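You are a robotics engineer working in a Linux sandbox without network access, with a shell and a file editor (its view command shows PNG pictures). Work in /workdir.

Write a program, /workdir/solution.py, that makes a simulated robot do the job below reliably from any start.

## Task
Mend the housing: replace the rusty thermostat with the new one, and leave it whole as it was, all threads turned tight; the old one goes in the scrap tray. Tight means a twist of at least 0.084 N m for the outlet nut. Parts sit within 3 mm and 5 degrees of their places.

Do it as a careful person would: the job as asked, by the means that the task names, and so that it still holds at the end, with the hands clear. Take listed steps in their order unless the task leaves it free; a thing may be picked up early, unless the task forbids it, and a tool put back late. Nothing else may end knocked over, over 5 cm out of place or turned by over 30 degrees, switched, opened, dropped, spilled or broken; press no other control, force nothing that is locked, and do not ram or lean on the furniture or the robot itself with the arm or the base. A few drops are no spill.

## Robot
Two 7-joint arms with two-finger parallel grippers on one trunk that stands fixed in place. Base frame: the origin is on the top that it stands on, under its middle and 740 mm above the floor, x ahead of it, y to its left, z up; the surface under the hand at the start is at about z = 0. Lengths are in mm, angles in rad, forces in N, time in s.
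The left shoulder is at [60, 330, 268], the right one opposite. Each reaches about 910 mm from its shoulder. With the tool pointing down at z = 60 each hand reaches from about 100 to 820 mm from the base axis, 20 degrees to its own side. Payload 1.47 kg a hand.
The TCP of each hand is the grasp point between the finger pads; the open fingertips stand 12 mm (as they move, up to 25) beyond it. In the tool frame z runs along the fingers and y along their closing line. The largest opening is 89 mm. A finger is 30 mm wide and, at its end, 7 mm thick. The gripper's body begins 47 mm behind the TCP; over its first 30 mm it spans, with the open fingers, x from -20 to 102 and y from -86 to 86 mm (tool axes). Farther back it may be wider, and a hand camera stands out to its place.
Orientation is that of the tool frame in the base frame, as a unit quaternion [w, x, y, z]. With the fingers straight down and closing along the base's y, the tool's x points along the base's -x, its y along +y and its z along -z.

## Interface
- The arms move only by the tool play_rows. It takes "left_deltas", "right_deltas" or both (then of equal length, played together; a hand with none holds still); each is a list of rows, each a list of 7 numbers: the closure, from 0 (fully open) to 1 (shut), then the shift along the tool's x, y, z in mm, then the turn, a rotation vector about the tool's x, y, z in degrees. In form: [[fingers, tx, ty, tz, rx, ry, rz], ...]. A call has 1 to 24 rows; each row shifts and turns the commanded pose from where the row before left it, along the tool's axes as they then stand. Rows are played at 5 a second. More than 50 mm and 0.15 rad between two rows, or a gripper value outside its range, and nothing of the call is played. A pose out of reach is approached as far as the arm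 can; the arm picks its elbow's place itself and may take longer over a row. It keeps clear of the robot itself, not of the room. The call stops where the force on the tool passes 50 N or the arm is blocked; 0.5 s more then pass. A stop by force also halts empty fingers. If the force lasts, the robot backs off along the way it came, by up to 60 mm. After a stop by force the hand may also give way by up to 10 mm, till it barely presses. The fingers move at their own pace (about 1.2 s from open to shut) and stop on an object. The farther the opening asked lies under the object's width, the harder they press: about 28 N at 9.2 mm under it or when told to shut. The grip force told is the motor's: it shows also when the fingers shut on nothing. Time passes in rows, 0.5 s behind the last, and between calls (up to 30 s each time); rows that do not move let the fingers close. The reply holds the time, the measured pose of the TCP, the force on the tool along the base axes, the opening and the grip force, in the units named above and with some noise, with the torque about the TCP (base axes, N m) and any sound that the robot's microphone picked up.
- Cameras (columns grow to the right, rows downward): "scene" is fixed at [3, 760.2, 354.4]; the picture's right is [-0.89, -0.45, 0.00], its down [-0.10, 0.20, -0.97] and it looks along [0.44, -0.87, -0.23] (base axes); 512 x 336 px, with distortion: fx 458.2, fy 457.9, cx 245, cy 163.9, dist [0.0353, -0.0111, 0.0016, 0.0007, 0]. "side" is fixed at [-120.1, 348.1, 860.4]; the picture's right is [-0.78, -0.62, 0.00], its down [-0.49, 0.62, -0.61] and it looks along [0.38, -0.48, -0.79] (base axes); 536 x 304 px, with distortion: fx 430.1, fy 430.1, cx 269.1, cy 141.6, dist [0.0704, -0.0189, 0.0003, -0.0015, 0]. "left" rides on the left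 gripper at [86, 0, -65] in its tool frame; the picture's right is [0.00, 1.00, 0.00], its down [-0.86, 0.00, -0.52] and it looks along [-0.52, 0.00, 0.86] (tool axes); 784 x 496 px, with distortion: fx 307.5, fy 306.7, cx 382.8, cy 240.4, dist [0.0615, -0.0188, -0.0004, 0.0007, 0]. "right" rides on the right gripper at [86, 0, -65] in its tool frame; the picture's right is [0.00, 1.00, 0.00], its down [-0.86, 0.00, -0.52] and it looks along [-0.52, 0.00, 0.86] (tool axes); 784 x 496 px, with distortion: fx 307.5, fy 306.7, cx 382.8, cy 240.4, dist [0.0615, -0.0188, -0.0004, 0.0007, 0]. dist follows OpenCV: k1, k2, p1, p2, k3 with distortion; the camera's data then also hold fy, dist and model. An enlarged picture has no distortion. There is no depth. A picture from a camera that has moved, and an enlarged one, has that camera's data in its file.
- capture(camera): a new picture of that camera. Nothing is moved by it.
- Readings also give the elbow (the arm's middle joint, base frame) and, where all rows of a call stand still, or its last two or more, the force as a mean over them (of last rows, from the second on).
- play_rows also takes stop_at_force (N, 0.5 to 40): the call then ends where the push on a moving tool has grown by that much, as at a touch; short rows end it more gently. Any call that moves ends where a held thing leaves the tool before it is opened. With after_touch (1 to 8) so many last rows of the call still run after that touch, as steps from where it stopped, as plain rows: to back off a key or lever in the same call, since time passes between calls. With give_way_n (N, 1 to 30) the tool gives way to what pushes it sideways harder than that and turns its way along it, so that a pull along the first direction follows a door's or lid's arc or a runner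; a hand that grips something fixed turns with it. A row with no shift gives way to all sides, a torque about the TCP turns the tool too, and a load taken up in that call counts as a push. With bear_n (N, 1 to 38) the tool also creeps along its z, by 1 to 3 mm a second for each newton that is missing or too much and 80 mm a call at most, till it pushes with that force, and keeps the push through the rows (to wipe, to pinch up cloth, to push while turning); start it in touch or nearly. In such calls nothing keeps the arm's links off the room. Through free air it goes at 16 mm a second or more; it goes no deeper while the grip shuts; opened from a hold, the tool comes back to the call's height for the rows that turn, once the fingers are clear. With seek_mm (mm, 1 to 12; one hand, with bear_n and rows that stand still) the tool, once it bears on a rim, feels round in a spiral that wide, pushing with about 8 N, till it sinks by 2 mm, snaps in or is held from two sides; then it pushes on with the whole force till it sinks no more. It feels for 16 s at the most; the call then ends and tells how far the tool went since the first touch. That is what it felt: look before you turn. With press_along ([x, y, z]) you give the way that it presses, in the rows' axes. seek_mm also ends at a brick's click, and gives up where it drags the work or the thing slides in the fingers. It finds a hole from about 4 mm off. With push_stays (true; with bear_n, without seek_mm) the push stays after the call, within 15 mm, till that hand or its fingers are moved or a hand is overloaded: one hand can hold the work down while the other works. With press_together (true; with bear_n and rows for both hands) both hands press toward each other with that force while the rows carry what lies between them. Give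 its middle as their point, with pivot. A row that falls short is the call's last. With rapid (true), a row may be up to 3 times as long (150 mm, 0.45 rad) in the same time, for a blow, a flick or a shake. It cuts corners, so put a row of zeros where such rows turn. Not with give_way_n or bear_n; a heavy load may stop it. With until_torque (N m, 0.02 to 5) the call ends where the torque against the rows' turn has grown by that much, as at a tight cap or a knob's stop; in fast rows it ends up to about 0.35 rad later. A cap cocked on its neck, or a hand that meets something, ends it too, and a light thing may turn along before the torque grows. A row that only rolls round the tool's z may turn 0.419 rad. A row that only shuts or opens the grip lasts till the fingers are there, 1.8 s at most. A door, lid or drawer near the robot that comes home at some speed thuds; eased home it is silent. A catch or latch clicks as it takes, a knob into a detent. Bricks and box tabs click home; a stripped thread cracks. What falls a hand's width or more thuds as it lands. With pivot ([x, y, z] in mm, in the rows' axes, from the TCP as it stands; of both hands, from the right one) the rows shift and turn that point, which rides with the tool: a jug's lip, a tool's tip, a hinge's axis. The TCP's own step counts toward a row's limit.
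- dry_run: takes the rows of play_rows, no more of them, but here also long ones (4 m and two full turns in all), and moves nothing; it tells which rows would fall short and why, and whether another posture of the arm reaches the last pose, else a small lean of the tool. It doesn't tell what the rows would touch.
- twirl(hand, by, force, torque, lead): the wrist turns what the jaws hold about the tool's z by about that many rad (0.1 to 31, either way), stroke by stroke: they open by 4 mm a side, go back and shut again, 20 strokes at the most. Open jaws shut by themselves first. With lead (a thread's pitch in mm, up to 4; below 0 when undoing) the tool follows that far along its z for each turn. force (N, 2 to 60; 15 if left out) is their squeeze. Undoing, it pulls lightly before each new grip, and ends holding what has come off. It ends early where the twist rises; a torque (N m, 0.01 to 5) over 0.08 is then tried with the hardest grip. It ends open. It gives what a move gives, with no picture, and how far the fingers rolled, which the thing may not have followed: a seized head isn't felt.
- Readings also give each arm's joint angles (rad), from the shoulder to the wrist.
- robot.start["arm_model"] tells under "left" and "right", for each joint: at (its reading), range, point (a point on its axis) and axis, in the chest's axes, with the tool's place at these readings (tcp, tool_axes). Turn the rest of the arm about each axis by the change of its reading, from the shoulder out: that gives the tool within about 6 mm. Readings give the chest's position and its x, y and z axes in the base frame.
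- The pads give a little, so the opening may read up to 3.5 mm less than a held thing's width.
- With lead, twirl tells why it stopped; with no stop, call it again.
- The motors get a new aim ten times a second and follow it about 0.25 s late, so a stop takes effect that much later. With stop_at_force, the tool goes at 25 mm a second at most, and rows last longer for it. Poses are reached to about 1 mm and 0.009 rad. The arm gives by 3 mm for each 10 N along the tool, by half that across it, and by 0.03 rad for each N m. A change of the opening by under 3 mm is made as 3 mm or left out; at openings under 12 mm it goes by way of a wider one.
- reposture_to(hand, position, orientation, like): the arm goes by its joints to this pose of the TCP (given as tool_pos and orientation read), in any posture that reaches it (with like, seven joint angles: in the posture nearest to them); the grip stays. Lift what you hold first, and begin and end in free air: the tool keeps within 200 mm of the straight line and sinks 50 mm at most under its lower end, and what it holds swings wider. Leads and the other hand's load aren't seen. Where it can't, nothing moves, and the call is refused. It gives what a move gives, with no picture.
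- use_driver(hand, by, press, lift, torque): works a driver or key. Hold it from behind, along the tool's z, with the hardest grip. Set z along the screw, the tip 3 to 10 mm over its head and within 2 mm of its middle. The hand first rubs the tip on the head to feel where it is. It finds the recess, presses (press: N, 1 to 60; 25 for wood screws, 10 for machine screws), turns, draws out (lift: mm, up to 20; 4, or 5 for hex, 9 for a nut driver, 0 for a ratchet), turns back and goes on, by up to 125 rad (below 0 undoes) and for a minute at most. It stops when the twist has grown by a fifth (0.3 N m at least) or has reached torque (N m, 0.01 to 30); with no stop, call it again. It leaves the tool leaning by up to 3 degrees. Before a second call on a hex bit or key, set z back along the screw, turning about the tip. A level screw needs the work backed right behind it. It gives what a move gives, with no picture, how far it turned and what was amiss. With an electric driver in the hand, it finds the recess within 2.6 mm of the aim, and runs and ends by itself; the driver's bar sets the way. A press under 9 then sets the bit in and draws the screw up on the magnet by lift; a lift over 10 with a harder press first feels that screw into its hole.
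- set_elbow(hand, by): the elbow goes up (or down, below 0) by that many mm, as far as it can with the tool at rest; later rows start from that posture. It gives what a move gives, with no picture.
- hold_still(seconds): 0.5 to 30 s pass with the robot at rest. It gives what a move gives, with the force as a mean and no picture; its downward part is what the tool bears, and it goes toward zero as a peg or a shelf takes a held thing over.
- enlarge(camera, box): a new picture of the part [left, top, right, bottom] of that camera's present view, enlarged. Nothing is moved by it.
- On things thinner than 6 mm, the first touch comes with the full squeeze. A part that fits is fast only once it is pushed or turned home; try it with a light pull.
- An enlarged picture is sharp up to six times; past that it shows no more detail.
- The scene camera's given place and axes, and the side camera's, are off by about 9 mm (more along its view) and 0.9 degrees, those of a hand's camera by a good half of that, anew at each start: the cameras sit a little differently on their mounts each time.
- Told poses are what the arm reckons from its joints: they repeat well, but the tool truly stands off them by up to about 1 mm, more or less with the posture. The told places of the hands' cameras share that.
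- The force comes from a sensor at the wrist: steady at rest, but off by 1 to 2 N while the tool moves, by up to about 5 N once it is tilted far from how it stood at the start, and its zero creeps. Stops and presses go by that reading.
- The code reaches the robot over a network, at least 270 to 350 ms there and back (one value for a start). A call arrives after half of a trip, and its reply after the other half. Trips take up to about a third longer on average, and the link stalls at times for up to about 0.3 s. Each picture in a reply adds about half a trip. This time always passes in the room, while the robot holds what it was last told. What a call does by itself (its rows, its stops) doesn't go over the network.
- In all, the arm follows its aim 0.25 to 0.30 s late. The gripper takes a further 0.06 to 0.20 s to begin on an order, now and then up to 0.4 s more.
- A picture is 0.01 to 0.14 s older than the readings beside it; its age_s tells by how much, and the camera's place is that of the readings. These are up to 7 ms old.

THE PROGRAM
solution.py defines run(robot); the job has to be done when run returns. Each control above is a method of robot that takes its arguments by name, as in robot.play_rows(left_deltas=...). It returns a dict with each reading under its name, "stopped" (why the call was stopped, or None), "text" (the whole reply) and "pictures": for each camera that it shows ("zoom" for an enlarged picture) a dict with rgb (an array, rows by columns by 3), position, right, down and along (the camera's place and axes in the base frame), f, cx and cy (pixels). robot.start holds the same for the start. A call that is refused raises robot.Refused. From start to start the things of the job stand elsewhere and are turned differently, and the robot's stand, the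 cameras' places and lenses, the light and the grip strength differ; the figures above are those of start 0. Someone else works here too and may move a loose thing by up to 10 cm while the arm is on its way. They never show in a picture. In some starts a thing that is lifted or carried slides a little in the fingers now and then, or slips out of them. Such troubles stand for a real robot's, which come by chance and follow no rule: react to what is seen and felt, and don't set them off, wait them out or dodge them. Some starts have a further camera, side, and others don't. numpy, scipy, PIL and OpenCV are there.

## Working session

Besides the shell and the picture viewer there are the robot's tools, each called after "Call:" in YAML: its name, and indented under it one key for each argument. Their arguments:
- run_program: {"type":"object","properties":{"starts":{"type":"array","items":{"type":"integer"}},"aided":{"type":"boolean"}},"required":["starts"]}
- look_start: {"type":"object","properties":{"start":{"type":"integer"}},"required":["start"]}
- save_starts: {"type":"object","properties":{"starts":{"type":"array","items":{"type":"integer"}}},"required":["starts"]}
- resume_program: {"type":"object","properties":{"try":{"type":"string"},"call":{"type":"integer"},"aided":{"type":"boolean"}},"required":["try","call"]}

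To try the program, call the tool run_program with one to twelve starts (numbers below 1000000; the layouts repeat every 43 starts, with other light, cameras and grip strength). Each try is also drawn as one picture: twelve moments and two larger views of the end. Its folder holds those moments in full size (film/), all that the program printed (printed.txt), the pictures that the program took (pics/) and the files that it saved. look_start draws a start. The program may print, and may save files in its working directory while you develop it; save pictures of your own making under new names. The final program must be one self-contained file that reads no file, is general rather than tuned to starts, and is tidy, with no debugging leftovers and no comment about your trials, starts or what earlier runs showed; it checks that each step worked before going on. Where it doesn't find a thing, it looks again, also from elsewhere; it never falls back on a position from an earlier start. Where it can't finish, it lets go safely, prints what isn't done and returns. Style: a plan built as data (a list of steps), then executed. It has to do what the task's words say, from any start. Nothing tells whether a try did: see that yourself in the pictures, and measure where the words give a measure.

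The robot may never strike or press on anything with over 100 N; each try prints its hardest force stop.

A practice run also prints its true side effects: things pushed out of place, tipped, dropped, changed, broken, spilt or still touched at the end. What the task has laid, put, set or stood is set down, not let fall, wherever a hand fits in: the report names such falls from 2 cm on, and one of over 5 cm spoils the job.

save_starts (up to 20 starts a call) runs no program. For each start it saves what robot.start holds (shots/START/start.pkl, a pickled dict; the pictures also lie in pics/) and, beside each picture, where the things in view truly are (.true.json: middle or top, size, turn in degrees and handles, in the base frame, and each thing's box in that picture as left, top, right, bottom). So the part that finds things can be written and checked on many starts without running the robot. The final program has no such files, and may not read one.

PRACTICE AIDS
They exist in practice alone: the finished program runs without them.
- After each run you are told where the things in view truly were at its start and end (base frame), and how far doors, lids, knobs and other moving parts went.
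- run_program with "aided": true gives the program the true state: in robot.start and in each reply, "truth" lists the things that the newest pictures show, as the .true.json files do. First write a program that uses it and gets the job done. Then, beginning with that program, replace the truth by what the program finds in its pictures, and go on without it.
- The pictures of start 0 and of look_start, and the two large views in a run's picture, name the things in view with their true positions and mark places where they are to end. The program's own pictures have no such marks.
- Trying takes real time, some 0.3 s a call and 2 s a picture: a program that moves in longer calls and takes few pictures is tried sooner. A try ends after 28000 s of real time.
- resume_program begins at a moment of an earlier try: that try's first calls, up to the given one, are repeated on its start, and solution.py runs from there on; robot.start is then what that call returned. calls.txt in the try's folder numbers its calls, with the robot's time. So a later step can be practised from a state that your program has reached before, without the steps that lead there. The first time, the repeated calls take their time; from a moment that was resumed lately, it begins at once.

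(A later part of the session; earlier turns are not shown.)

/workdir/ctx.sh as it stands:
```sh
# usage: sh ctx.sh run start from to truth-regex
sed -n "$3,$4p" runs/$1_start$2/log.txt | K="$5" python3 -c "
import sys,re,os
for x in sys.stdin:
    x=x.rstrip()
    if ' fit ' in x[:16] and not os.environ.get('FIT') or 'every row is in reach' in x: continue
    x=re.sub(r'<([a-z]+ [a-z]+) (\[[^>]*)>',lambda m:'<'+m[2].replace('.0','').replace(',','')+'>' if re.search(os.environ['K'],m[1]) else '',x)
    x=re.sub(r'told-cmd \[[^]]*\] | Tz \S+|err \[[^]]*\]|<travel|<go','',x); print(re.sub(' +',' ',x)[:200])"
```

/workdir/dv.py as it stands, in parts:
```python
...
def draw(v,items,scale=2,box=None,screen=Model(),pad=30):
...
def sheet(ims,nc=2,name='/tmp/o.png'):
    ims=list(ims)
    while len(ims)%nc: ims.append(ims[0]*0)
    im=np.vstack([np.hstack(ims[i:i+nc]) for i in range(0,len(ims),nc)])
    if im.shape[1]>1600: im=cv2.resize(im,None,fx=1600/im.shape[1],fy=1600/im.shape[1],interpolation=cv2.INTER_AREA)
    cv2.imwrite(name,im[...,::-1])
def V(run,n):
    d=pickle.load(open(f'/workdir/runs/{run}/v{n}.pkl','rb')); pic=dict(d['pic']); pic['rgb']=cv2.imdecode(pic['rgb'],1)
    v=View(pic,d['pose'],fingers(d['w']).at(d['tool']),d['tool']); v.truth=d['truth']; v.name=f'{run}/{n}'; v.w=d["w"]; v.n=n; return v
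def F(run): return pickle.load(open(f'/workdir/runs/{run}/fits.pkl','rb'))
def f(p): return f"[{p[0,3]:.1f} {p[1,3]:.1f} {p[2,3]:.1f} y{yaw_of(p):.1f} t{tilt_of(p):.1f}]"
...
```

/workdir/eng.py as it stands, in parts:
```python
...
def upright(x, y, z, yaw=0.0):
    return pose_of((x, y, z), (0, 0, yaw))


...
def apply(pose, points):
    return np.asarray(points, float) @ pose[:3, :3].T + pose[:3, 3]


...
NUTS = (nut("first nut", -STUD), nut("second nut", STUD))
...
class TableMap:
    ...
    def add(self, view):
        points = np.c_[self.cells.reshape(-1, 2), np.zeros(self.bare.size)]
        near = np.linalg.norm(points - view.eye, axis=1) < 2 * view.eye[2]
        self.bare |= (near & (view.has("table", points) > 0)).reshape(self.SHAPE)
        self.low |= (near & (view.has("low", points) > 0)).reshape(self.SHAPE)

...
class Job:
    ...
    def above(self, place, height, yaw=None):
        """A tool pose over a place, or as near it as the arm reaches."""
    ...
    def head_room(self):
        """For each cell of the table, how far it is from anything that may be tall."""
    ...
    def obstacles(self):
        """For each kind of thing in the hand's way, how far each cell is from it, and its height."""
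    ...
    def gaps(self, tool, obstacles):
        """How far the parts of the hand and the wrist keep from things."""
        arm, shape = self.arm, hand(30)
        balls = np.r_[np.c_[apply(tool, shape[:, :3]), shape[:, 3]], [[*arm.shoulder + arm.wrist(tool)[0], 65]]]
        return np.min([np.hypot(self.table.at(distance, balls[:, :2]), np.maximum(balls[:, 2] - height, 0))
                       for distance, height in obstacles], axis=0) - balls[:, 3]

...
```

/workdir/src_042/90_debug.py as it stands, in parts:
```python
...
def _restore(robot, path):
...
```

```bash
cd /workdir; cat > t.py <<'EOF'
from t29 import *
run='042_start232'; FF=F(run); ims=[]
for n in (232,236,240):
    v=V(run,n); c=[x for x in FF if x[0]==n]; best=max(c,key=lambda x:x[3]); 
    ims.append(draw(v,[(s.NUTS[0].model,best[2])],pad=25)); print(n,f(best[2]),best[3])
v=V(run,240); ims.append(draw(v,[(s.NUTS[0].model,best[2])],box=[0,0,784,496]))
sheet(ims)
EOF
python3 t.py; FIT=1 sh ctx.sh 042 232 40 125 'nut' | grep -v "unscrew" | cut -c1-150 | tail -50
```

```text
232 [585.3 -33.5 0.5 y22.0 t0.0] 0.5712323200559059
236 [585.9 -34.3 0.3 y42.5 t0.0] 0.5381740653984324
240 [586.7 -33.9 0.4 y123.9 t0.0] 0.4292400715845154
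 fit model [663.6 78.3 -4.5 y75.7 t0.1] sup 0.17 moved [-1.08 0.7 -3.37]
 fit model [334.1 -60.5 -9.5 y16.7 t0.1] sup 0.87 moved [-0.09 -0.03 -0.3 ]
 fit model [702.2 10.2 -5.4 y146.7 t0.0] sup 0.20 moved [-0.03 1.75 2.21]
 fit model [716.7 115.1 -0.5 y119.0 t0.0] sup 0.28 moved [ 1.54 -1.03 6.82]
done: calibrate the hand camera
MOUNT [ 2.97 1.57 -14.23] [-0.35 -0.04 -0.01] [450.3 31.0 0.0 y0.1 t0.0] {'housing': ('[450.3 31.0 0.0 y0.1 t0.0]', 0.73), 'scrap tray': ('[774.6 62.2
=== STEP 3 find the new thermostat and stand it up after call 14 t 37.4 cpu 15
 43.5 #15 r move<look_from<search [329.5 -64.3 205.0 y103.2 t0.0] F [0.2, 0.0, 0.8] w 60.0 q3,7 -8 124
 #16 look <[401 30 90] 0 0> <[499 30 90] 0 0> 
 fit new thermostat [330.3 -67.3 5.4 y18.4 t1.2] sup 0.87 moved [ 0.73 0.06 -0.03]
 fit new thermostat [331.4 -67.5 5.3 y-161.8 t0.9] sup 0.88 moved [-0.1 0.11 -0. ]
 fit new thermostat [331.6 -67.5 5.4 y-161.8 t1.5] sup 0.87 moved [-0.38 0.01 -0.08]
 fit new thermostat [330.4 -66.3 2.8 y19.2 t1.2] sup 0.88 moved [ 0.67 -0.03 0.39]
 fit new thermostat [330.5 -65.4 1.8 y-161.3 t1.9] sup 0.85 moved [ 0.74 -0.73 0.29]
 55.0 #17 r move<close_views<search [285.5 -60.0 160.0 y-140.0 t0.0] F [-0.1, -0.1, -0.6] w 60.0 q3,7 -19 16
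 56.9 #18 r feel<close_views<search [285.5 -60.1 136.4 y-140.0 t0.0] F [0.3, -0.5, -0.1] w 60.0 q3,7 -22 17
 #19 look <[401 30 90] 0 0> <[499 30 90] 0 0> 
 61.4 #20 r feel<close_views<search<stand_up [330.5 -113.6 136.5 y-140.0 t0.0] F [0.2, -0.1, 0.5] w 60.0 q3,7 -28 7
 #21 look <[401 30 90] 0 0> <[499 30 90] 0 0> 
 fit new thermostat [329.6 -65.6 0.1 y-162.8 t1.6] sup 0.83 moved [-0.24 0.1 -0.31]
 fit new thermostat [329.6 -65.6 0.0 y17.2 t1.6] sup 0.83 moved [-0.19 0.1 -0.07]
 fit new thermostat [329.5 -65.6 -0.0 y17.2 t1.8] sup 0.83 moved [ 0.01 -0.05 0.11]
 fit new thermostat [329.5 -65.6 -0.0 y17.2 t1.8] sup 0.83 moved [-0.04 -0. 0.16]
 fit new thermostat [329.4 -65.7 -0.1 y-162.8 t2.1] sup 0.83 moved [0.32 0.2 0.1 ]
 fit new thermostat [329.4 -65.7 -0.1 y-162.8 t2.1] sup 0.83 moved [0.35 0.19 0.05]
done: find the new thermostat and stand it up
=== STEP 4 take off the first nut after call 21 t 61.4 cpu 32
 75.1 #22 r move<look_from<locate [450.3 31.0 205.0 y-139.7 t0.0] F [-0.1, 0.2, 0.4] w 23.9 q3,7 -29 -3
 #23 look <[401 30 90] 0 0> <[499 30 90] 0 0> 
 fit model [450.6 31.1 0.1 y0.1 t0.2] sup 0.73 moved [0.28 0.1 0.08]
 fit first nut [401.4 31.0 85.7 y3.0 t0.0] sup 0.72 moved [ 0.03 -0.07 0.79]
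 fit first nut [401.4 31.1 85.7 y13.9 t0.1] sup 0.71 moved [ 0. -0.04 0.76]
 fit first nut [401.3 31.3 85.9 y47.7 t0.0] sup 0.68 moved [-0.09 0.16 0.91]
 fit first nut [401.5 31.1 86.3 y2.4 t0.0] sup 0.68 moved [ 0.11 -0. -2.64]
 fit first nut [401.5 31.2 86.2 y14.9 t0.0] sup 0.67 moved [ 0.09 0.06 -2.76]
 fit first nut [401.4 31.3 86.3 y47.9 t0.0] sup 0.68 moved [ 0.03 0.17 -2.68]
 fit first nut [401.5 31.2 86.7 y-2.0 t0.0] sup 0.64 moved [ 0.17 0.13 -6.2 ]
 fit first nut [401.6 31.2 86.7 y12.8 t0.0] sup 0.67 moved [ 0.21 0.08 -6.27]
 fit first nut [401.5 31.3 86.8 y47.6 t0.0] sup 0.65 moved [ 0.14 0.2 -6.13]
 #26 look <[401 30 90] 0 0> <[499 30 90] 0 0> 
 fit model [450.1 30.8 0.4 y0.1 t0.0] sup 0.72 moved [-0.49 -0.36 0.38]
 fit first nut [400.9 30.8 84.8 y2.8 t0.0] sup 0.69 moved [-0.19 -0.02 -0.68]
 fit first nut [400.8 30.8 84.9 y5.2 t0.1] sup 0.68 moved [-0.32 -0.02 -0.59]
 fit first nut [401.1 30.8 84.6 y59.2 t0.0] sup 0.62 moved [-0. -0.01 -0.87]
 fit first nut [400.9 30.7 85.2 y3.6 t0.0] sup 0.66 moved [-0.25 -0.13 -4.29]
 fit first nut [400.8 30.7 85.2 y5.9 t0.0] sup 0.67 moved [-0.37 -0.14 -4.19]
 fit first nut [401.1 30.7 84.9 y60.1 t0.0] sup 0.65 moved [-0.06 -0.13 -4.51]
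 fit first nut [400.9 30.5 85.5 y3.8 t0.0] sup 0.66 moved [-0.27 -0.25 -7.91]
 fit first nut [400.8 30.5 85.6 y5.8 t0.1] sup 0.58 moved [-0.35 -0.25 -7.81]
 fit first nut [401.0 30.5 85.4 y61.0 t0.1] sup 0.67 moved [-0.1 -0.25 -8.05]
```

View /tmp/o.png

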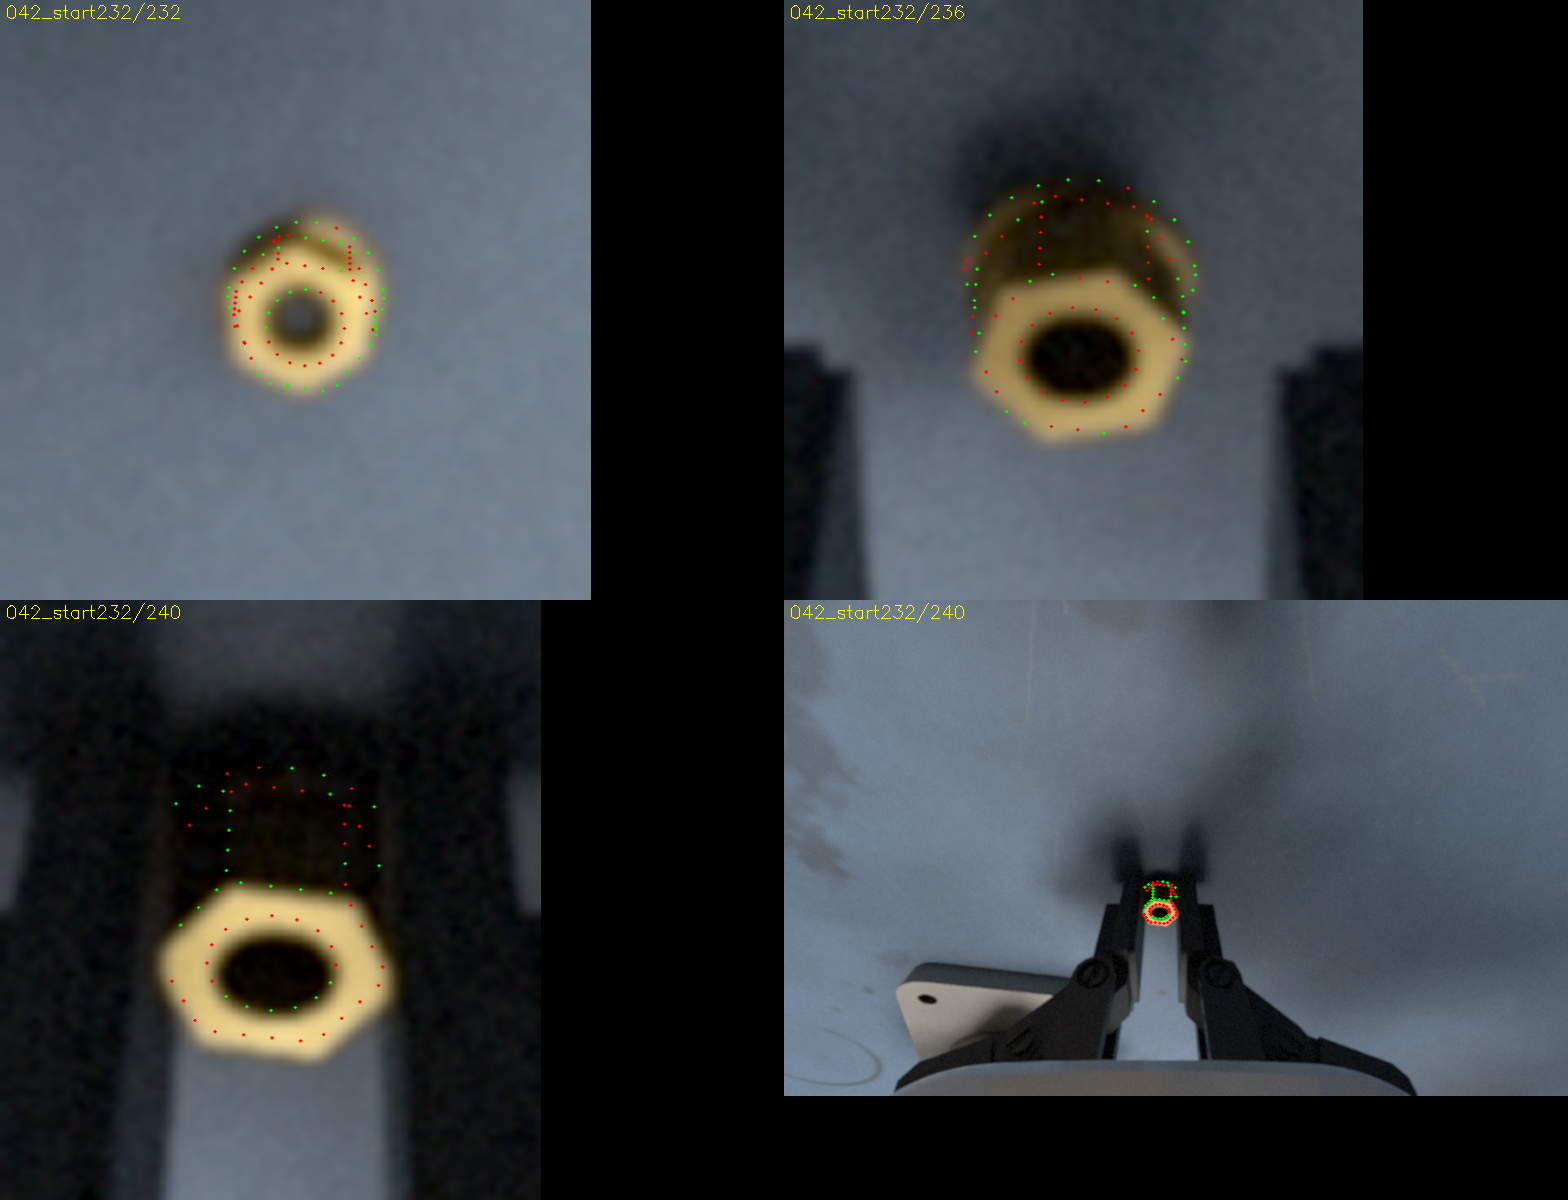

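```bash
cd /workdir; FIT=1 sh ctx.sh 042 223 333 433 'new th' | grep -v "fit model" | cut -c1-130 | awk '/ fit /{c++; if(c>2) next} !/ fit /{c=0} {print}'; echo; FIT=1 sh ctx.sh 042 235 593 684 'new th' | grep -v "fit model" | cut -c1-130 | awk '/ fit /{c++; if(c>2) next} !/ fit /{c=0} {print}'
```

```text
setback (seat the new thermostat): the new thermostat has slipped out of the fingers
 470.5 #172 l grip<free_hand<recover [231.5 50.0 178.5 y90.2 t0.3] F [-0.2, 0.0, 0.8] w 11.9 q3,7 7 -35
 471.6 #173 l move<look_from<locate [231.7 50.4 205.0 y90.2 t0.1] F [-0.1, -0.5, 0.3] w 11.9 q3,7 7 -34
 #174 look <[362 -42 23] 125 63> 
 fit new thermostat [231.8 49.7 36.5 y-78.8 t0.1] sup 0.53 moved [ 0.1 -0.7 1.93]
 473.6 #175 l move<look_from<search [231.7 50.3 205.0 y90.1 t0.0] F [-0.3, -0.2, 0.6] w 55.3 q3,7 7 -34
 #176 look <[362 -42 23] 125 63> 
 fit new thermostat [250.6 22.7 5.0 y-153.8 t48.1] sup 0.00 moved [0. 0. 0.]
 fit new thermostat [272.2 1.6 19.1 y149.8 t87.8] sup 0.59 moved [-0.06 0.18 0.02]
 486.9 #177 l move<close_views<search [269.3 55.4 160.0 y120.0 t0.0] F [-0.3, 0.0, 0.5] w 59.8 q3,7 10 -11
 489.0 #178 l feel<close_views<search [269.2 55.5 130.0 y120.0 t0.0] F [-0.4, 0.0, 1.0] w 59.8 q3,7 10 -10
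 #179 look <[362 -42 23] 125 63> 
 493.4 #180 l feel<close_views<search<stand_up<grasp [208.6 20.4 130.0 y120.0 t0.0] F [-0.2, 0.1, 0.9] w 59.8 q3,7 17 -1
 #181 look <[362 -42 23] 125 63> 
 fit new thermostat [274.8 -1.1 18.0 y130.7 t70.9] sup 0.13 moved [ 1.67 -1.16 -0.63]
 496.8 #182 l move<look_from<search [231.7 50.3 300.0 y121.5 t0.0] F [-0.3, -0.2, 0.7] w 59.8 q3,7 9 -5
 #183 look <[362 -42 23] 125 63> 
 fit new thermostat [240.9 42.1 68.2 y61.8 t135.3] sup 0.65 moved [-0.07 0.34 0.12]
 fit new thermostat [224.9 61.7 61.6 y-136.8 t120.9] sup 0.42 moved [-0. -0.12 -0.03]
 507.1 #184 l move<look_from<search [231.8 50.4 340.0 y11.6 t0.0] F [-0.6, -0.2, 0.6] w 59.8 q3,7 -9 -105
 #185 look <[362 -42 23] 125 63> 
 fit new thermostat [229.5 66.7 17.9 y-159.8 t72.5] sup 1.00 moved [-0.07 -0.04 -0.03]
 fit new thermostat [229.2 68.8 15.5 y15.5 t72.4] sup 1.00 moved [-0.06 -0.03 -0.02]
 517.5 #186 l move<close_views<search [262.3 120.2 160.0 y120.0 t0.0] F [-0.6, -0.2, 0.7] w 59.8 q3,7 4 -16
 519.4 #187 l feel<close_views<search [262.3 120.2 134.3 y120.0 t0.0] F [-0.7, -0.3, 1.1] w 59.8 q3,7 4 -16
 #188 look <[362 -42 23] 125 63> 
 523.8 #189 l feel<close_views<search<stand_up<grasp [201.7 85.2 134.3 y120.0 t0.0] F [-0.3, 0.0, 1.1] w 59.8 q3,7 12 -6
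 #190 look <[362 -42 23] 125 63> 
 fit new thermostat [228.0 66.2 17.7 y-154.3 t63.9] sup 0.18 moved [-1.13 -1.17 -0.36]
 fit new thermostat [225.4 54.0 77.0 y-160.8 t21.0] sup 0.44 moved [-0.05 0.14 -0.28]
 537.0 #191 l move<look_from<search [231.7 50.4 340.0 y121.6 t0.0] F [-0.5, -0.2, 0.5] w 59.8 q3,7 10 -5
 #192 look <[362 -42 23] 125 63> 
 fit new thermostat [242.0 42.7 69.6 y-154.9 t134.1] sup 0.66 moved [-0.25 0.45 0.1 ]
 fit new thermostat [252.3 58.6 28.6 y77.0 t43.7] sup 0.40 moved [-0.05 0. 0. ]
 547.7 #193 l move<look_from<search [231.7 50.4 340.0 y-128.4 t0.1] F [0.1, -0.5, 0.9] w 59.8 q3,7 26 95
 549.1 #194 set_elbow {'hand': 'left', 'by': 150} -> {'tool_pos': [231.7, 50.7, 340.1], 'elbow': [-41.2, 375.9, 543.9], 'wrist_tor
 #195 look <[362 -42 23] 125 63> 
 fit new thermostat [350.3 -30.5 9.0 y133.8 t63.3] sup 0.83 moved [-0.3 -0.29 0.02]
 fit new thermostat [350.8 -31.4 7.0 y-46.1 t63.2] sup 0.82 moved [-0.08 -0.06 -0.02]
 563.3 #197 l move<look_from<search [171.6 148.2 340.0 y11.6 t0.0] F [-0.5, -0.2, 1.0] w 59.8 q3,7 -19 -87
 564.8 #198 set_elbow {'hand': 'left', 'by': 150} -> {'tool_pos': [171.0, 148.6, 340.2], 'elbow': [21.2, 531.0, 484.0], 'wrist_tor
 #199 look <[362 -42 23] 125 63> 
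 fit new thermostat [238.4 58.7 54.3 y177.0 t116.1] sup 0.44 moved [ 0.09 -0.1 0.06]
 fit new thermostat [213.3 51.7 32.1 y96.3 t17.5] sup 0.50 moved [ 0.04 -0.05 0.03]
 574.4 #200 l move<close_views<search [257.5 90.6 160.0 y80.0 t0.0] F [-0.5, -0.8, 1.4] w 59.8 q3,7 -5 -47
 575.6 #201 l feel<close_views<search [257.5 90.6 153.5 y80.0 t0.0] F [-0.6, -0.3, 1.3] w 59.8 q3,7 -5 -47
 #202 look <[362 -42 23] 125 63> 
 580.0 #203 l feel<close_views<search<stand_up<grasp [188.6 102.8 153.6 y80.0 t0.0] F [-0.7, -0.3, 0.8] w 59.8 q3,7 1 -40
 #204 look <[362 -42 23] 125 63> 
 fit new thermostat [236.9 57.7 53.9 y49.3 t127.9] sup 0.36 moved [ 0.09 -0.15 0.08]
 fit new thermostat [231.4 56.3 80.9 y95.8 t16.4] sup 0.48 moved [ 0.17 -0.61 0.05]
 590.8 #205 l move<look_from<search [171.6 148.3 340.0 y121.6 t0.0] F [-0.4, -0.5, 1.1] w 59.8 q3,7 6 -7
 592.0 #206 set_elbow {'hand': 'left', 'by': 150} -> {'tool_pos': [170.8, 148.8, 340.5], 'elbow': [-81.0, 475.1, 485.7], 'wrist_to
 #207 look <[362 -42 23] 125 63> 
 fit new thermostat [221.3 62.3 27.7 y-171.0 t27.7] sup 0.52 moved [-0.31 0.34 -0.01]
 fit new thermostat [242.8 49.9 87.6 y29.2 t22.6] sup 0.62 moved [ 0.04 0.02 -0.01]
 601.3 #208 l move<look_from<search [171.6 148.3 340.0 y-128.4 t0.0] F [-0.5, -0.5, 1.0] w 59.8 q3,7 24 78
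 603.1 #209 set_elbow {'hand': 'left', 'by': 150} -> {'tool_pos': [171.2, 149.2, 340.2], 'elbow': [-83.1, 473.9, 486.0], 'wrist_to
 #210 look <[362 -42 23] 125 63> 
 fit new thermostat [222.9 67.1 75.7 y19.8 t28.6] sup 0.51 moved [-0.08 -0.14 0.04]
 fit new thermostat [222.8 42.6 53.5 y-15.9 t109.7] sup 0.49 moved [ 0.01 -0.14 0.06]
setback (seat the new thermostat): the new thermostat is nowhere to be seen

setback (seat the new thermostat): the new thermostat has slipped out of the fingers
 833.1 #324 r grip<free_hand<recover [541.8 37.8 179.2 y-171.7 t0.1] F [0.2, 0.2, 0.2] w 12.1 q3,7 -20 23
 834.5 #325 r move<look_from<locate [549.7 30.2 205.0 y-171.7 t0.0] F [-0.1, 0.2, 0.1] w 12.1 q3,7 -20 22
 #326 look <[483 125 20] 97 143> 
 fit new thermostat [550.4 30.4 37.2 y11.0 t0.1] sup 0.61 moved [0.6 0.14 1.95]
 837.5 #327 r move<look_from<search [541.6 38.0 205.0 y-171.8 t0.1] F [-0.1, 0.1, 0.2] w 60.5 q3,7 -20 23
 #328 look <[483 125 20] 97 143> 
 fit new thermostat [469.0 123.6 33.6 y-92.2 t144.5] sup 0.79 moved [ 0.12 0.16 -0.1 ]
 fit new thermostat [469.7 123.8 34.1 y91.3 t145.8] sup 0.80 moved [ 0.2 -0.12 -0.17]
 845.8 #329 r move<look_from<search [541.6 38.0 300.0 y-142.7 t0.0] F [-0.2, 0.1, 0.3] w 60.5 q3,7 -15 -4
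 #330 look <[483 125 20] 97 143> 
 fit new thermostat [599.3 66.2 18.1 y64.9 t82.6] sup 0.37 moved [-0.17 -0.1 0.03]
 fit new thermostat [600.7 63.6 18.5 y-116.5 t79.1] sup 0.41 moved [ 0.06 0.08 -0. ]
 858.3 #331 r move<close_views<search [542.7 54.6 160.0 y-140.0 t0.0] F [0.2, 0.1, 0.6] w 60.5 q3,7 -15 -6
 860.3 #332 r feel<close_views<search [542.6 54.6 132.6 y-140.0 t0.0] F [0.1, -0.1, 0.5] w 60.5 q3,7 -14 -7
 #333 look <[483 125 20] 97 143> 
 865.2 #334 r feel<close_views<search<stand_up<grasp [587.7 1.0 132.6 y-140.0 t0.0] F [0.1, 0.2, 0.5] w 60.5 q3,7 -15 -13
 #335 look <[483 125 20] 97 143> 
 fit new thermostat [604.1 66.0 17.5 y-107.4 t73.5] sup 0.41 moved [ 0.38 -0.09 0.11]
 fit new thermostat [525.0 5.5 72.5 y51.3 t102.5] sup 0.42 moved [ 0.23 0.16 -0.3 ]
 878.2 #336 r move<look_from<search [549.7 30.2 340.0 y106.3 t0.0] F [0.0, 0.2, 0.7] w 60.5 q3,7 -32 102
 #337 look <[483 125 20] 97 143> 
 fit new thermostat [529.9 27.5 14.2 y-64.0 t73.9] sup 0.00 moved [ 0.15 -0.26 -0.1 ]
 fit new thermostat [527.0 27.6 11.8 y137.9 t70.0] sup 0.97 moved [ 0.08 -0.19 -0.07]
 887.2 #338 r move<close_views<search [472.1 52.6 160.0 y-140.0 t0.0] F [0.2, 0.1, 0.5] w 60.5 q3,7 -15 -1
 889.4 #339 r feel<close_views<search [472.0 52.6 129.1 y-140.0 t0.0] F [0.0, 0.1, 1.0] w 60.5 q3,7 -16 -2
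 #340 look <[483 125 20] 97 143> 
 893.6 #341 r feel<close_views<search<stand_up<grasp [517.1 -1.0 129.1 y-140.0 t0.0] F [0.3, 0.0, 1.0] w 60.5 q3,7 -17 -10
 #342 look <[483 125 20] 97 143> 
 fit new thermostat [528.3 25.6 11.1 y135.6 t73.8] sup 0.35 moved [ 0.86 -1.68 -0.42]
 fit new thermostat [556.9 41.4 63.8 y70.6 t129.3] sup 0.41 moved [ 0.16 -0.74 0.17]
 907.5 #343 r move<look_from<search [549.7 30.1 340.0 y-143.7 t0.1] F [0.2, 0.1, 0.7] w 60.5 q3,7 -17 -4
 #344 look <[483 125 20] 97 143> 
 fit new thermostat [539.6 55.3 30.6 y-171.3 t57.4] sup 0.51 moved [ 0.13 0.01 -0.04]
 fit new thermostat [540.0 43.7 55.7 y21.3 t45.8] sup 0.50 moved [ 0.11 -0.2 -0.07]
 918.0 #345 r move<look_from<search [549.7 30.2 340.0 y-33.7 t0.1] F [0.3, 0.4, 0.7] w 60.5 q3,7 -1 -111
 #346 look <[483 125 20] 97 143> 
 fit new thermostat [537.1 22.1 66.2 y1.5 t9.0] sup 0.42 moved [ 0.17 0.12 -0.01]
 fit new thermostat [541.2 30.9 63.2 y-151.5 t22.7] sup 0.52 moved [ 0.14 0.22 -0.03]
 932.1 #348 r move<look_from<search [378.3 -95.9 340.0 y106.4 t0.0] F [0.5, 0.1, 0.4] w 60.5 q3,7 -6 112
 #349 look <[483 125 20] 97 143> 
 fit new thermostat [537.2 31.5 42.4 y155.7 t100.0] sup 0.64 moved [ 0.5 -0.49 -0.02]
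 fit new thermostat [563.4 23.7 55.9 y138.2 t117.8] sup 0.43 moved [0.18 0.05 0.12]
 941.8 #350 r move<look_from<search [378.3 -95.9 340.0 y-143.7 t0.1] F [0.1, 0.1, 1.0] w 60.5 q3,7 -18 5
 #351 look <[483 125 20] 97 143> 
 fit new thermostat [553.3 25.2 33.5 y7.2 t55.7] sup 0.00 moved [0. 0. 0.]
 fit new thermostat [552.1 27.6 33.8 y19.3 t56.5] sup 0.00 moved [0. 0. 0.]
 951.5 #352 r move<look_from<search [378.3 -95.9 340.0 y-33.7 t0.1] F [0.4, 0.0, 0.9] w 60.5 q3,7 -32 -100
 953.0 #353 set_elbow {'hand': 'right', 'by': 150} -> {'tool_pos': [378.2, -95.8, 339.0], 'elbow': [45.9, -362.8, 564.0], 'wrist_t
 #354 look <[483 125 20] 97 143> 
 fit new thermostat [567.2 21.1 58.6 y93.5 t119.6] sup 0.49 moved [-0.09 -0.03 -0.06]
 fit new thermostat [536.1 34.2 48.9 y123.5 t88.6] sup 0.51 moved [ 0.01 -0.29 -0.03]
setback (seat the new thermostat): the new thermostat is nowhere to be seen
```

```bash
cd /workdir; cat > t.py <<'EOF'
from t29 import *
ims=[]
for run,ns,place in (('042_start223',(176,182+1,185,192,195),(360,-40,22)),('042_start235',(328,),(483,125,20))):
    j=s._restore(R,f'runs/{run}/state9.pkl'); part=s.NEW; j.upset.add(part)
    for n in ns: j.table.add(V(run,n))
    place=np.array(place,float); ob=j.obstacles()
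    for height in (place[2] + 2 * part.size + 55, 175 + part.size / 2):
      for yaw in range(0,360,60):
        pair=[j.above(apply(upright(*place, yaw), (30, y, 0)), height, yaw) for y in (-35, 35)]
        print(run,round(height),yaw,[j.gaps(t,ob).round() for t in pair])
    im=np.dstack([np.clip(j.head_room()*3,0,255),j.table.bare*120,j.table.low*255]).astype(np.uint8)
    i,k=((place[:2]-j.table.CORNER)/5).astype(int); im[i-1:i+2,k-1:k+2]=255
    ims.append(cv2.resize(im[::-1,::-1],None,fx=3,fy=3,interpolation=0))
sheet(ims)
EOF
python3 t.py
```

```text
042_start223 132 0 [array([ 91.,  10.,   5., -16., -26.,  44.]), array([ 80.,   5.,   5., -17., -27.,  48.])]
042_start223 132 60 [array([ 35., -20.,  35., -32., -36.,  35.]), array([91.,  5., 54., 28., 13., 79.])]
042_start223 132 120 [array([-25., -20.,  65.,  -2., -14.,  55.]), array([ 35.,  35.,  70.,  58.,  42., 101.])]
042_start223 132 180 [array([-25.,  63.,  65.,  43.,  28.,  92.]), array([-25.,  65.,  70.,  44.,  29.,  83.])]
042_start223 132 240 [array([ 31.,  58.,  36.,  58.,  42., 100.]), array([-25.,  65., -20.,   1., -12.,  51.])]
042_start223 132 300 [array([80., 77.,  5., 31., 16., 75.]), array([ 31.,  36., -20., -32., -36.,  34.])]
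042_start223 189 0 [array([ 91.,  10.,   5., -16.,  23.,  90.]), array([ 90.,   5.,   5., -17.,  23.,  93.])]
042_start223 189 60 [array([ 35., -20.,  35., -32.,  19.,  84.]), array([ 91.,   5.,  96.,  28.,  45., 116.])]
042_start223 189 120 [array([-25., -20.,  65.,  -2.,  28.,  98.]), array([ 35.,  35., 120.,  58.,  67., 134.])]
042_start223 189 180 [array([-25.,  65.,  65.,  43.,  56., 127.]), array([-25.,  65.,  70.,  44.,  57., 120.])]
042_start223 189 240 [array([ 31., 113.,  36.,  58.,  67., 134.]), array([-25.,  65., -20.,   1.,  30.,  95.])]
042_start223 189 300 [array([ 90., 100.,   5.,  31.,  47., 113.]), array([ 31.,  36., -20., -32.,  19.,  83.])]
042_start235 130 0 [array([ 84.,  52.,  31.,  58.,  42., 104.]), array([ 35.,  57., -20., -11., -23.,  49.])]
042_start235 130 60 [array([75., 55.,  5., 17.,  2., 66.]), array([ 84.,  24.,  29., -24., -33.,  58.])]
042_start235 130 120 [array([ 75., -20.,  27., -24., -33.,  47.]), array([76.,  5., 93., 22.,  7., 97.])]
042_start235 130 180 [array([ 10.,  -4.,  60.,  -7., -20.,  72.]), array([ 75.,  31.,  60.,  58.,  42., 120.])]
042_start235 130 240 [array([-25.,  75.,  58.,  38.,  22., 107.]), array([ 10.,  65.,  52.,  65.,  49., 114.])]
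042_start235 130 300 [array([ 35.,  78.,  56.,  65.,  49., 120.]), array([-25.,  57.,  39.,  37.,  21.,  78.])]
042_start235 189 0 [array([ 84., 110.,  31.,  58.,  67., 137.]), array([ 35.,  59., -20., -12.,  24.,  97.])]
042_start235 189 60 [array([105.,  69.,   5.,  17.,  38., 107.]), array([ 84.,  24.,  29., -24.,  21., 101.])]
042_start235 189 120 [array([ 80., -20.,  27., -24.,  21.,  93.]), array([105.,   5.,  93.,  22.,  41., 131.])]
042_start235 189 180 [array([ 10.,  -4.,  60.,  -7.,  26., 112.]), array([ 80.,  31., 115.,  58.,  67., 151.])]
042_start235 189 240 [array([-25.,  75.,  75.,  38.,  52., 140.]), array([ 10.,  65., 110.,  65.,  73., 146.])]
042_start235 189 300 [array([ 35., 121.,  64.,  65.,  73., 151.]), array([-25.,  75.,  39.,  37.,  52., 117.])]
```

View /tmp/o.png

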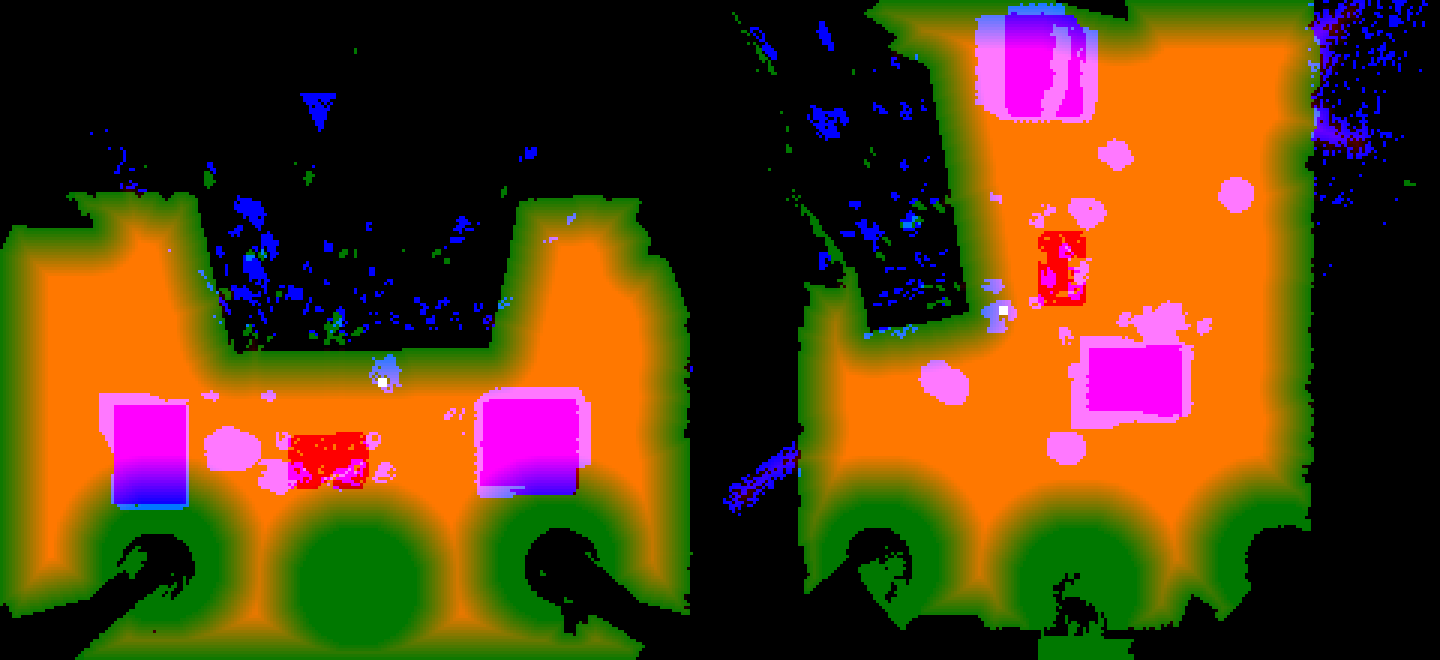

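```bash
cd /workdir; FIT=1 sh ctx.sh 042 220 552 699 'nut' | grep -v -E "fit model|set_elbow" | cut -c1-130 | awk '/ fit /{c++; if(c>1) next} !/ fit /{c=0} {print}' | head -50; echo; FIT=1 sh ctx.sh 042 244 119 300 'nut' | grep -v -E "fit model|set_elbow" | cut -c1-140 | awk '/ fit /{c++; if(c>1) next} !/ fit /{c=0} {print}'
```

```text
setback (screw on the first nut): the first nut has slipped out of the fingers
 720.9 #294 l grip<free_hand<recover [232.6 102.1 174.7 y6.9 t0.2] F [-0.3, 0.3, 0.4] w 12.2 q3,7 -8 -116
 722.6 #295 l move<look_from<locate [230.5 50.0 205.0 y6.9 t0.0] F [-0.2, 0.4, 0.1] w 12.2 q3,7 -5 -112
 #296 look <[442 227 7] -102 90> <[345 241 5] 89 0> 
 fit first nut [230.7 99.1 82.5 y-88.9 t0.1] sup 0.30 moved [-0.12 -0.01 -2.54]
 725.4 #297 l move<look_from<search [233.3 102.2 205.0 y6.8 t0.0] F [-0.4, 0.1, 0.0] w 59.7 q3,7 -9 -115
 #298 look <[442 227 7] -102 90> <[345 241 5] 89 0> 
 fit first nut [221.5 92.5 94.4 y93.5 t20.8] sup 0.30 moved [-0.03 -0.01 -0.01]
 734.7 #299 l move<look_from<search [233.2 102.2 300.0 y127.2 t0.0] F [0.1, 0.1, 0.6] w 59.7 q3,7 14 -10
 #301 look <[442 227 7] -102 90> <[345 241 5] 89 0> 
 fit first nut [225.2 91.1 94.6 y43.6 t14.7] sup 0.36 moved [ 0.03 -0. -0.01]
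 746.0 #302 l move<look_from<search [230.4 50.0 340.0 y11.3 t0.0] F [-0.4, -0.2, 0.0] w 59.7 q3,7 -2 -109
 #303 look <[442 227 7] -102 90> <[345 241 5] 89 0> 
 fit first nut [224.2 90.1 94.6 y-61.3 t21.9] sup 0.56 moved [ 0.03 -0.03 0. ]
 755.4 #304 l move<look_from<search [230.4 50.1 340.0 y121.3 t0.0] F [0.0, -0.1, 0.3] w 59.7 q3,7 15 -8
 #306 look <[442 227 7] -102 90> <[345 241 5] 89 0> 
 fit first nut [445.7 221.9 10.2 y169.9 t91.8] sup 0.88 moved [ 0.04 -0.06 -0.02]
 765.0 #307 l move<look_from<search [230.4 50.0 340.0 y-128.7 t0.1] F [-0.3, -0.1, 0.1] w 59.7 q3,7 33 89
 #309 look <[442 227 7] -102 90> <[345 241 5] 89 0> 
 fit first nut [226.1 90.7 94.1 y-174.0 t23.7] sup 0.32 moved [ 0.03 0. -0.01]
 780.1 #311 l move<look_from<search [170.8 148.1 340.0 y11.3 t0.0] F [-0.4, 0.0, 0.5] w 59.7 q3,7 -19 -86
 #313 look <[442 227 7] -102 90> <[345 241 5] 89 0> 
 fit first nut [221.2 90.0 94.0 y-68.1 t144.3] sup 0.43 moved [-0.01 -0.05 -0. ]
 790.3 #314 l move<look_from<search [170.8 148.1 340.0 y121.3 t0.1] F [-0.4, -0.1, 0.0] w 59.7 q3,7 10 -12
 #316 look <[442 227 7] -102 90> <[345 241 5] 89 0> 
 fit first nut [234.5 105.8 14.8 y159.1 t9.2] sup 0.00 moved [0. 0. 0.]
 811.5 #317 l move<look_from<search [170.7 148.1 340.0 y-128.7 t0.0] F [-0.2, 0.2, 0.3] w 59.7 q3,7 19 85
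 #319 look <[442 227 7] -102 90> <[345 241 5] 89 0> 
 fit first nut [221.3 92.2 94.4 y126.5 t138.3] sup 0.36 moved [-0.03 -0.04 0.02]
setback (screw on the first nut): the first nut is nowhere to be seen

setback (take off the first nut): the first nut has slipped out of the fingers
 138.0 #44 l grip<free_hand<recover [265.0 195.0 71.4 y-116.2 t0.1] F [0.3, 0.0, -0.2] w 11.9 q3,7 8 92
 142.0 #45 l feel<free_hand<recover [265.0 195.0 131.4 y-116.2 t0.1] F [0.4, 0.1, -0.4] w 11.9 q3,7 7 92
 144.4 #46 l move<look_from<locate [229.8 49.3 205.0 y-116.2 t0.0] F [0.3, 0.0, 0.0] w 11.9 q3,7 23 111
 #48 look <[271 225 7] -154 90> <[230 1 90] -90 0> 
 fit first nut [229.6 98.4 90.0 y-84.5 t0.0] sup 0.25 moved [-0.41 -0.08 4.65]
 149.8 #49 l move<look_from<search [265.0 195.0 205.0 y-116.4 t0.0] F [0.2, -0.1, -0.1] w 59.7 q3,7 -10 104
 #50 look <[271 225 7] -154 90> <[230 1 90] -90 0> 
 fit first nut [273.4 220.8 11.2 y-63.4 t90.2] sup 0.74 moved [-0.02 0.07 -0.01]
 158.7 #51 l move<close_views<search [255.1 268.5 179.8 y160.0 t0.1] F [0.4, -0.3, 0.2] w 59.7 q3,7 -33 28
 #53 look <[271 225 7] -154 90> <[230 1 90] -90 0> 
 164.3 #54 l feel<close_views<search<stand_up<lay_asi [231.1 202.8 179.9 y160.0 t0.0] F [0.2, 0.3, 0.1] w 59.7 q3,7 -3 18
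 #55 look <[271 225 7] -154 90> <[230 1 90] -90 0> 
 fit first nut [273.9 220.2 11.1 y-58.3 t83.5] sup 0.66 moved [ 0.02 -0.03 -0.02]
 177.8 #58 l move<turn_over<stand_up [277.1 213.2 121.8 y117.9 t6.0] F [0.5, 0.2, 0.1] w 27.5 q3,7 -17 -20
 181.8 #60 l feel<turn_over<stand_up [277.1 213.3 71.8 y117.9 t6.0] F [0.3, 0.0, 0.4] w 27.5 q3,7 -19 -20
 #61 look <[271 225 7] -154 90> <[230 1 90] -90 0> 
 fit first nut [268.4 228.7 7.4 y117.6 t89.9] sup 0.52 moved [-0.12 -0.83 -0.14]
 183.4 #62 l feel<close_on<turn_over<stand_up<lay_asi [277.0 212.5 63.6 y117.5 t6.0] F [0.1, -0.2, 0.1] w 27.5 q3,7 -19 -20
 186.2 #63 l feel<close_on<turn_over<stand_up<lay_asi [277.0 212.5 26.6 y117.5 t6.0] F [0.0, -0.1, 0.1] w 27.5 q3,7 -20 -20
 187.8 #64 l grip<close_on<turn_over<stand_up<lay_asi [277.0 212.5 26.6 y117.5 t6.0] F [0.1, -0.2, 0.1] w 14.9 q3,7 -20 -20
 190.0 #65 l feel<lift<turn_over<stand_up [277.0 212.4 51.6 y117.5 t6.0] F [0.1, -0.1, -0.3] w 14.9 q3,7 -19 -20
 194.6 #66 l move<set_down<turn_over [360.7 127.4 124.7 y84.8 t126.0] F [1.6, -0.4, -1.2] w 14.9 q3,7 -87 -96
 197.4 #67 l feel<set_down<turn_over [360.7 127.4 74.6 y84.8 t126.0] F [1.4, -0.4, -0.6] w 14.9 q3,7 -100 -102
 #68 look <[361 117 53] 147 150> <[230 1 90] -90 0> 
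 fit first nut [360.3 119.5 48.4 y84.6 t30.9] sup 0.38 moved [-0.12 -0.67 -0.13]
 199.1 #69 l move<set_down<turn_over<stand_up<lay_asi [360.6 127.4 71.6 y84.8 t126.1] F [1.8, -0.5, -1.0] w 14.9 q3,7 -101 -102
 201.5 #70 l feel<set_down<turn_over<stand_up<lay_asi [360.7 127.4 43.7 y84.8 t126.1] F [1.8, -0.6, -1.0] w 14.9 q3,7 -108 -105
 204.3 #71 l feel<set_down<turn_over<stand_up<lay_asi [360.7 127.4 28.6 y84.8 t126.1] F [1.9, -0.4, -0.4] w 14.9 q3,7 -112 -107 stopped in r
 205.7 #72 l grip<back_off<let_go<set_down<turn_over [360.7 127.4 28.6 y84.8 t126.1] F [1.8, -0.7, -0.8] w 28.1 q3,7 -112 -107
 207.2 #73 l move<back_off<let_go<set_down<turn_over [360.6 127.4 73.5 y84.8 t126.1] F [1.5, -0.6, -0.9] w 28.1 q3,7 -101 -101
 210.2 #74 l move<look_from<search [360.0 120.0 205.0 y84.7 t0.1] F [0.1, -0.2, -0.1] w 59.9 q3,7 -32 -50
 #76 look <[361 121 5] 144 180> <[230 1 90] -90 0> 
 fit first nut [361.0 118.7 14.6 y-75.4 t25.7] sup 0.76 moved [-0.07 -0.01 -0. ]
 222.2 #77 l move<close_views<search [320.8 143.3 129.2 y-160.0 t0.0] F [0.5, -0.3, 0.0] w 59.9 q3,7 8 52
 225.0 #78 l feel<close_views<search [320.7 143.3 79.2 y-160.0 t0.0] F [0.1, -0.1, 0.0] w 59.9 q3,7 9 52
 #79 look <[361 121 5] 144 180> <[230 1 90] -90 0> 
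 229.1 #80 l feel<close_views<search<stand_up<lay_asi [344.7 77.6 79.2 y-160.0 t0.0] F [0.3, -0.5, -0.1] w 59.9 q3,7 13 61
 #81 look <[361 121 5] 144 180> <[230 1 90] -90 0> 
 fit first nut [360.5 120.9 9.9 y42.6 t12.1] sup 0.62 moved [ 0.01 -0.01 -0. ]
 245.8 #84 l move<turn_over<stand_up [361.1 127.4 121.8 y82.2 t12.0] F [-0.3, -0.5, 0.8] w 28.1 q3,7 -1 -50
 248.6 #85 l feel<turn_over<stand_up [361.1 127.4 71.7 y82.2 t12.0] F [0.0, -0.5, 0.2] w 28.1 q3,7 -1 -48
 #86 look <[361 121 5] 144 180> <[230 1 90] -90 0> 
 fit first nut [360.4 120.9 9.8 y52.3 t0.2] sup 0.72 moved [ 0.14 -0.04 0.04]
 250.2 #87 l feel<close_on<turn_over<stand_up<lay_asi [361.2 127.4 63.8 y82.3 t11.8] F [-0.1, -0.5, 0.7] w 28.1 q3,7 -1 -47
 253.0 #88 l feel<close_on<turn_over<stand_up<lay_asi [361.3 127.4 26.8 y82.3 t11.8] F [0.1, -0.5, 1.4] w 28.1 q3,7 -1 -44
 254.6 #89 l grip<close_on<turn_over<stand_up<lay_asi [361.3 127.4 26.8 y82.3 t11.8] F [0.2, -0.4, 1.3] w 14.9 q3,7 -1 -44
 256.8 #90 l feel<lift<turn_over<stand_up [361.3 127.4 51.8 y82.3 t11.8] F [0.1, -0.3, 0.5] w 14.9 q3,7 -1 -46
 264.2 #92 l move<set_down<turn_over [290.9 180.1 122.3 y-130.0 t12.0] F [0.2, -0.2, -0.3] w 14.9 q3,7 7 62
 267.1 #93 l feel<set_down<turn_over [290.8 180.1 72.4 y-130.0 t12.0] F [0.7, -0.3, 0.1] w 14.9 q3,7 8 59
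 #94 look <[296 187 51] -68 180> <[230 1 90] -90 0> 
 fit first nut [295.2 185.9 55.0 y-159.5 t0.2] sup 0.45 moved [-0.29 0.27 -0.77]
 268.6 #95 l move<set_down<turn_over<stand_up<lay_asi [291.0 179.8 70.1 y-130.2 t11.7] F [0.2, -0.3, -0.3] w 14.9 q3,7 8 58
 270.8 #96 l feel<set_down<turn_over<stand_up<lay_asi [291.0 179.8 42.1 y-130.2 t11.7] F [0.3, -0.5, -0.1] w 14.9 q3,7 8 56
 273.4 #97 l feel<set_down<turn_over<stand_up<lay_asi [291.0 179.8 27.1 y-130.2 t11.7] F [0.3, -0.3, 0.2] w 14.9 q3,7 7 54 stopped in row 9 
 274.8 #98 l grip<back_off<let_go<set_down<turn_over [291.0 179.8 27.1 y-130.2 t11.7] F [0.2, -0.1, 0.0] w 28.1 q3,7 7 54
 276.2 #99 l move<back_off<let_go<set_down<turn_over [290.8 180.0 72.1 y-130.2 t11.7] F [0.7, -0.2, 0.0] w 28.1 q3,7 8 59
 278.3 #100 l move<look_from<search [295.0 185.0 205.0 y-130.2 t0.0] F [0.0, -0.4, 0.1] w 59.9 q3,7 14 72
 #102 look 
 fit first nut [296.4 186.3 12.2 y-125.8 t12.4] sup 0.74 moved [ 0.05 0.06 -0.03]
 288.8 #103 l move<close_views<search [295.5 231.5 179.9 y140.0 t0.0] F [0.4, -0.2, 0.5] w 59.9 q3,7 -10 -11
 #104 look 
 292.9 #105 l feel<close_views<search<stand_up<lay_asi [250.6 178.0 179.9 y140.0 t0.0] F [0.0, -0.1, 0.2] w 59.9 q3,7 -1 -1
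 #106 look 
 fit first nut [296.4 185.2 10.8 y175.5 t2.1] sup 0.68 moved [ 0.04 -0.03 -0.04]
 308.7 #111 l move<turn_over<stand_up [293.7 191.2 122.4 y112.0 t12.0] F [0.0, -0.1, 1.0] w 28.1 q3,7 -7 -26
 311.5 #112 l feel<turn_over<stand_up [293.7 191.2 72.4 y112.0 t12.0] F [-0.1, 0.2, 0.3] w 28.1 q3,7 -7 -25
 #113 look 
 fit first nut [296.1 185.1 10.3 y51.7 t0.0] sup 0.91 moved [-0.04 -0.1 -0.09]
 313.1 #114 l feel<close_on<turn_over<stand_up<lay_asi [293.7 191.1 64.3 y111.7 t12.0] F [0.4, -0.1, 0.5] w 28.1 q3,7 -7 -24
 315.9 #115 l feel<close_on<turn_over<stand_up<lay_asi [293.7 191.1 27.3 y111.7 t12.0] F [0.3, 0.1, 0.6] w 28.1 q3,7 -7 -23
 317.3 #116 l grip<close_on<turn_over<stand_up<lay_asi [293.7 191.1 27.3 y111.7 t12.0] F [0.3, 0.0, 0.7] w 14.9 q3,7 -7 -23
 319.5 #117 l feel<lift<turn_over<stand_up [293.7 191.2 52.4 y111.7 t12.0] F [0.6, 0.3, 0.1] w 14.9 q3,7 -7 -24
 326.5 #119 l move<set_down<turn_over [357.3 114.1 122.3 y-114.8 t12.0] F [0.8, 0.0, 0.1] w 14.9 q3,7 6 81
```

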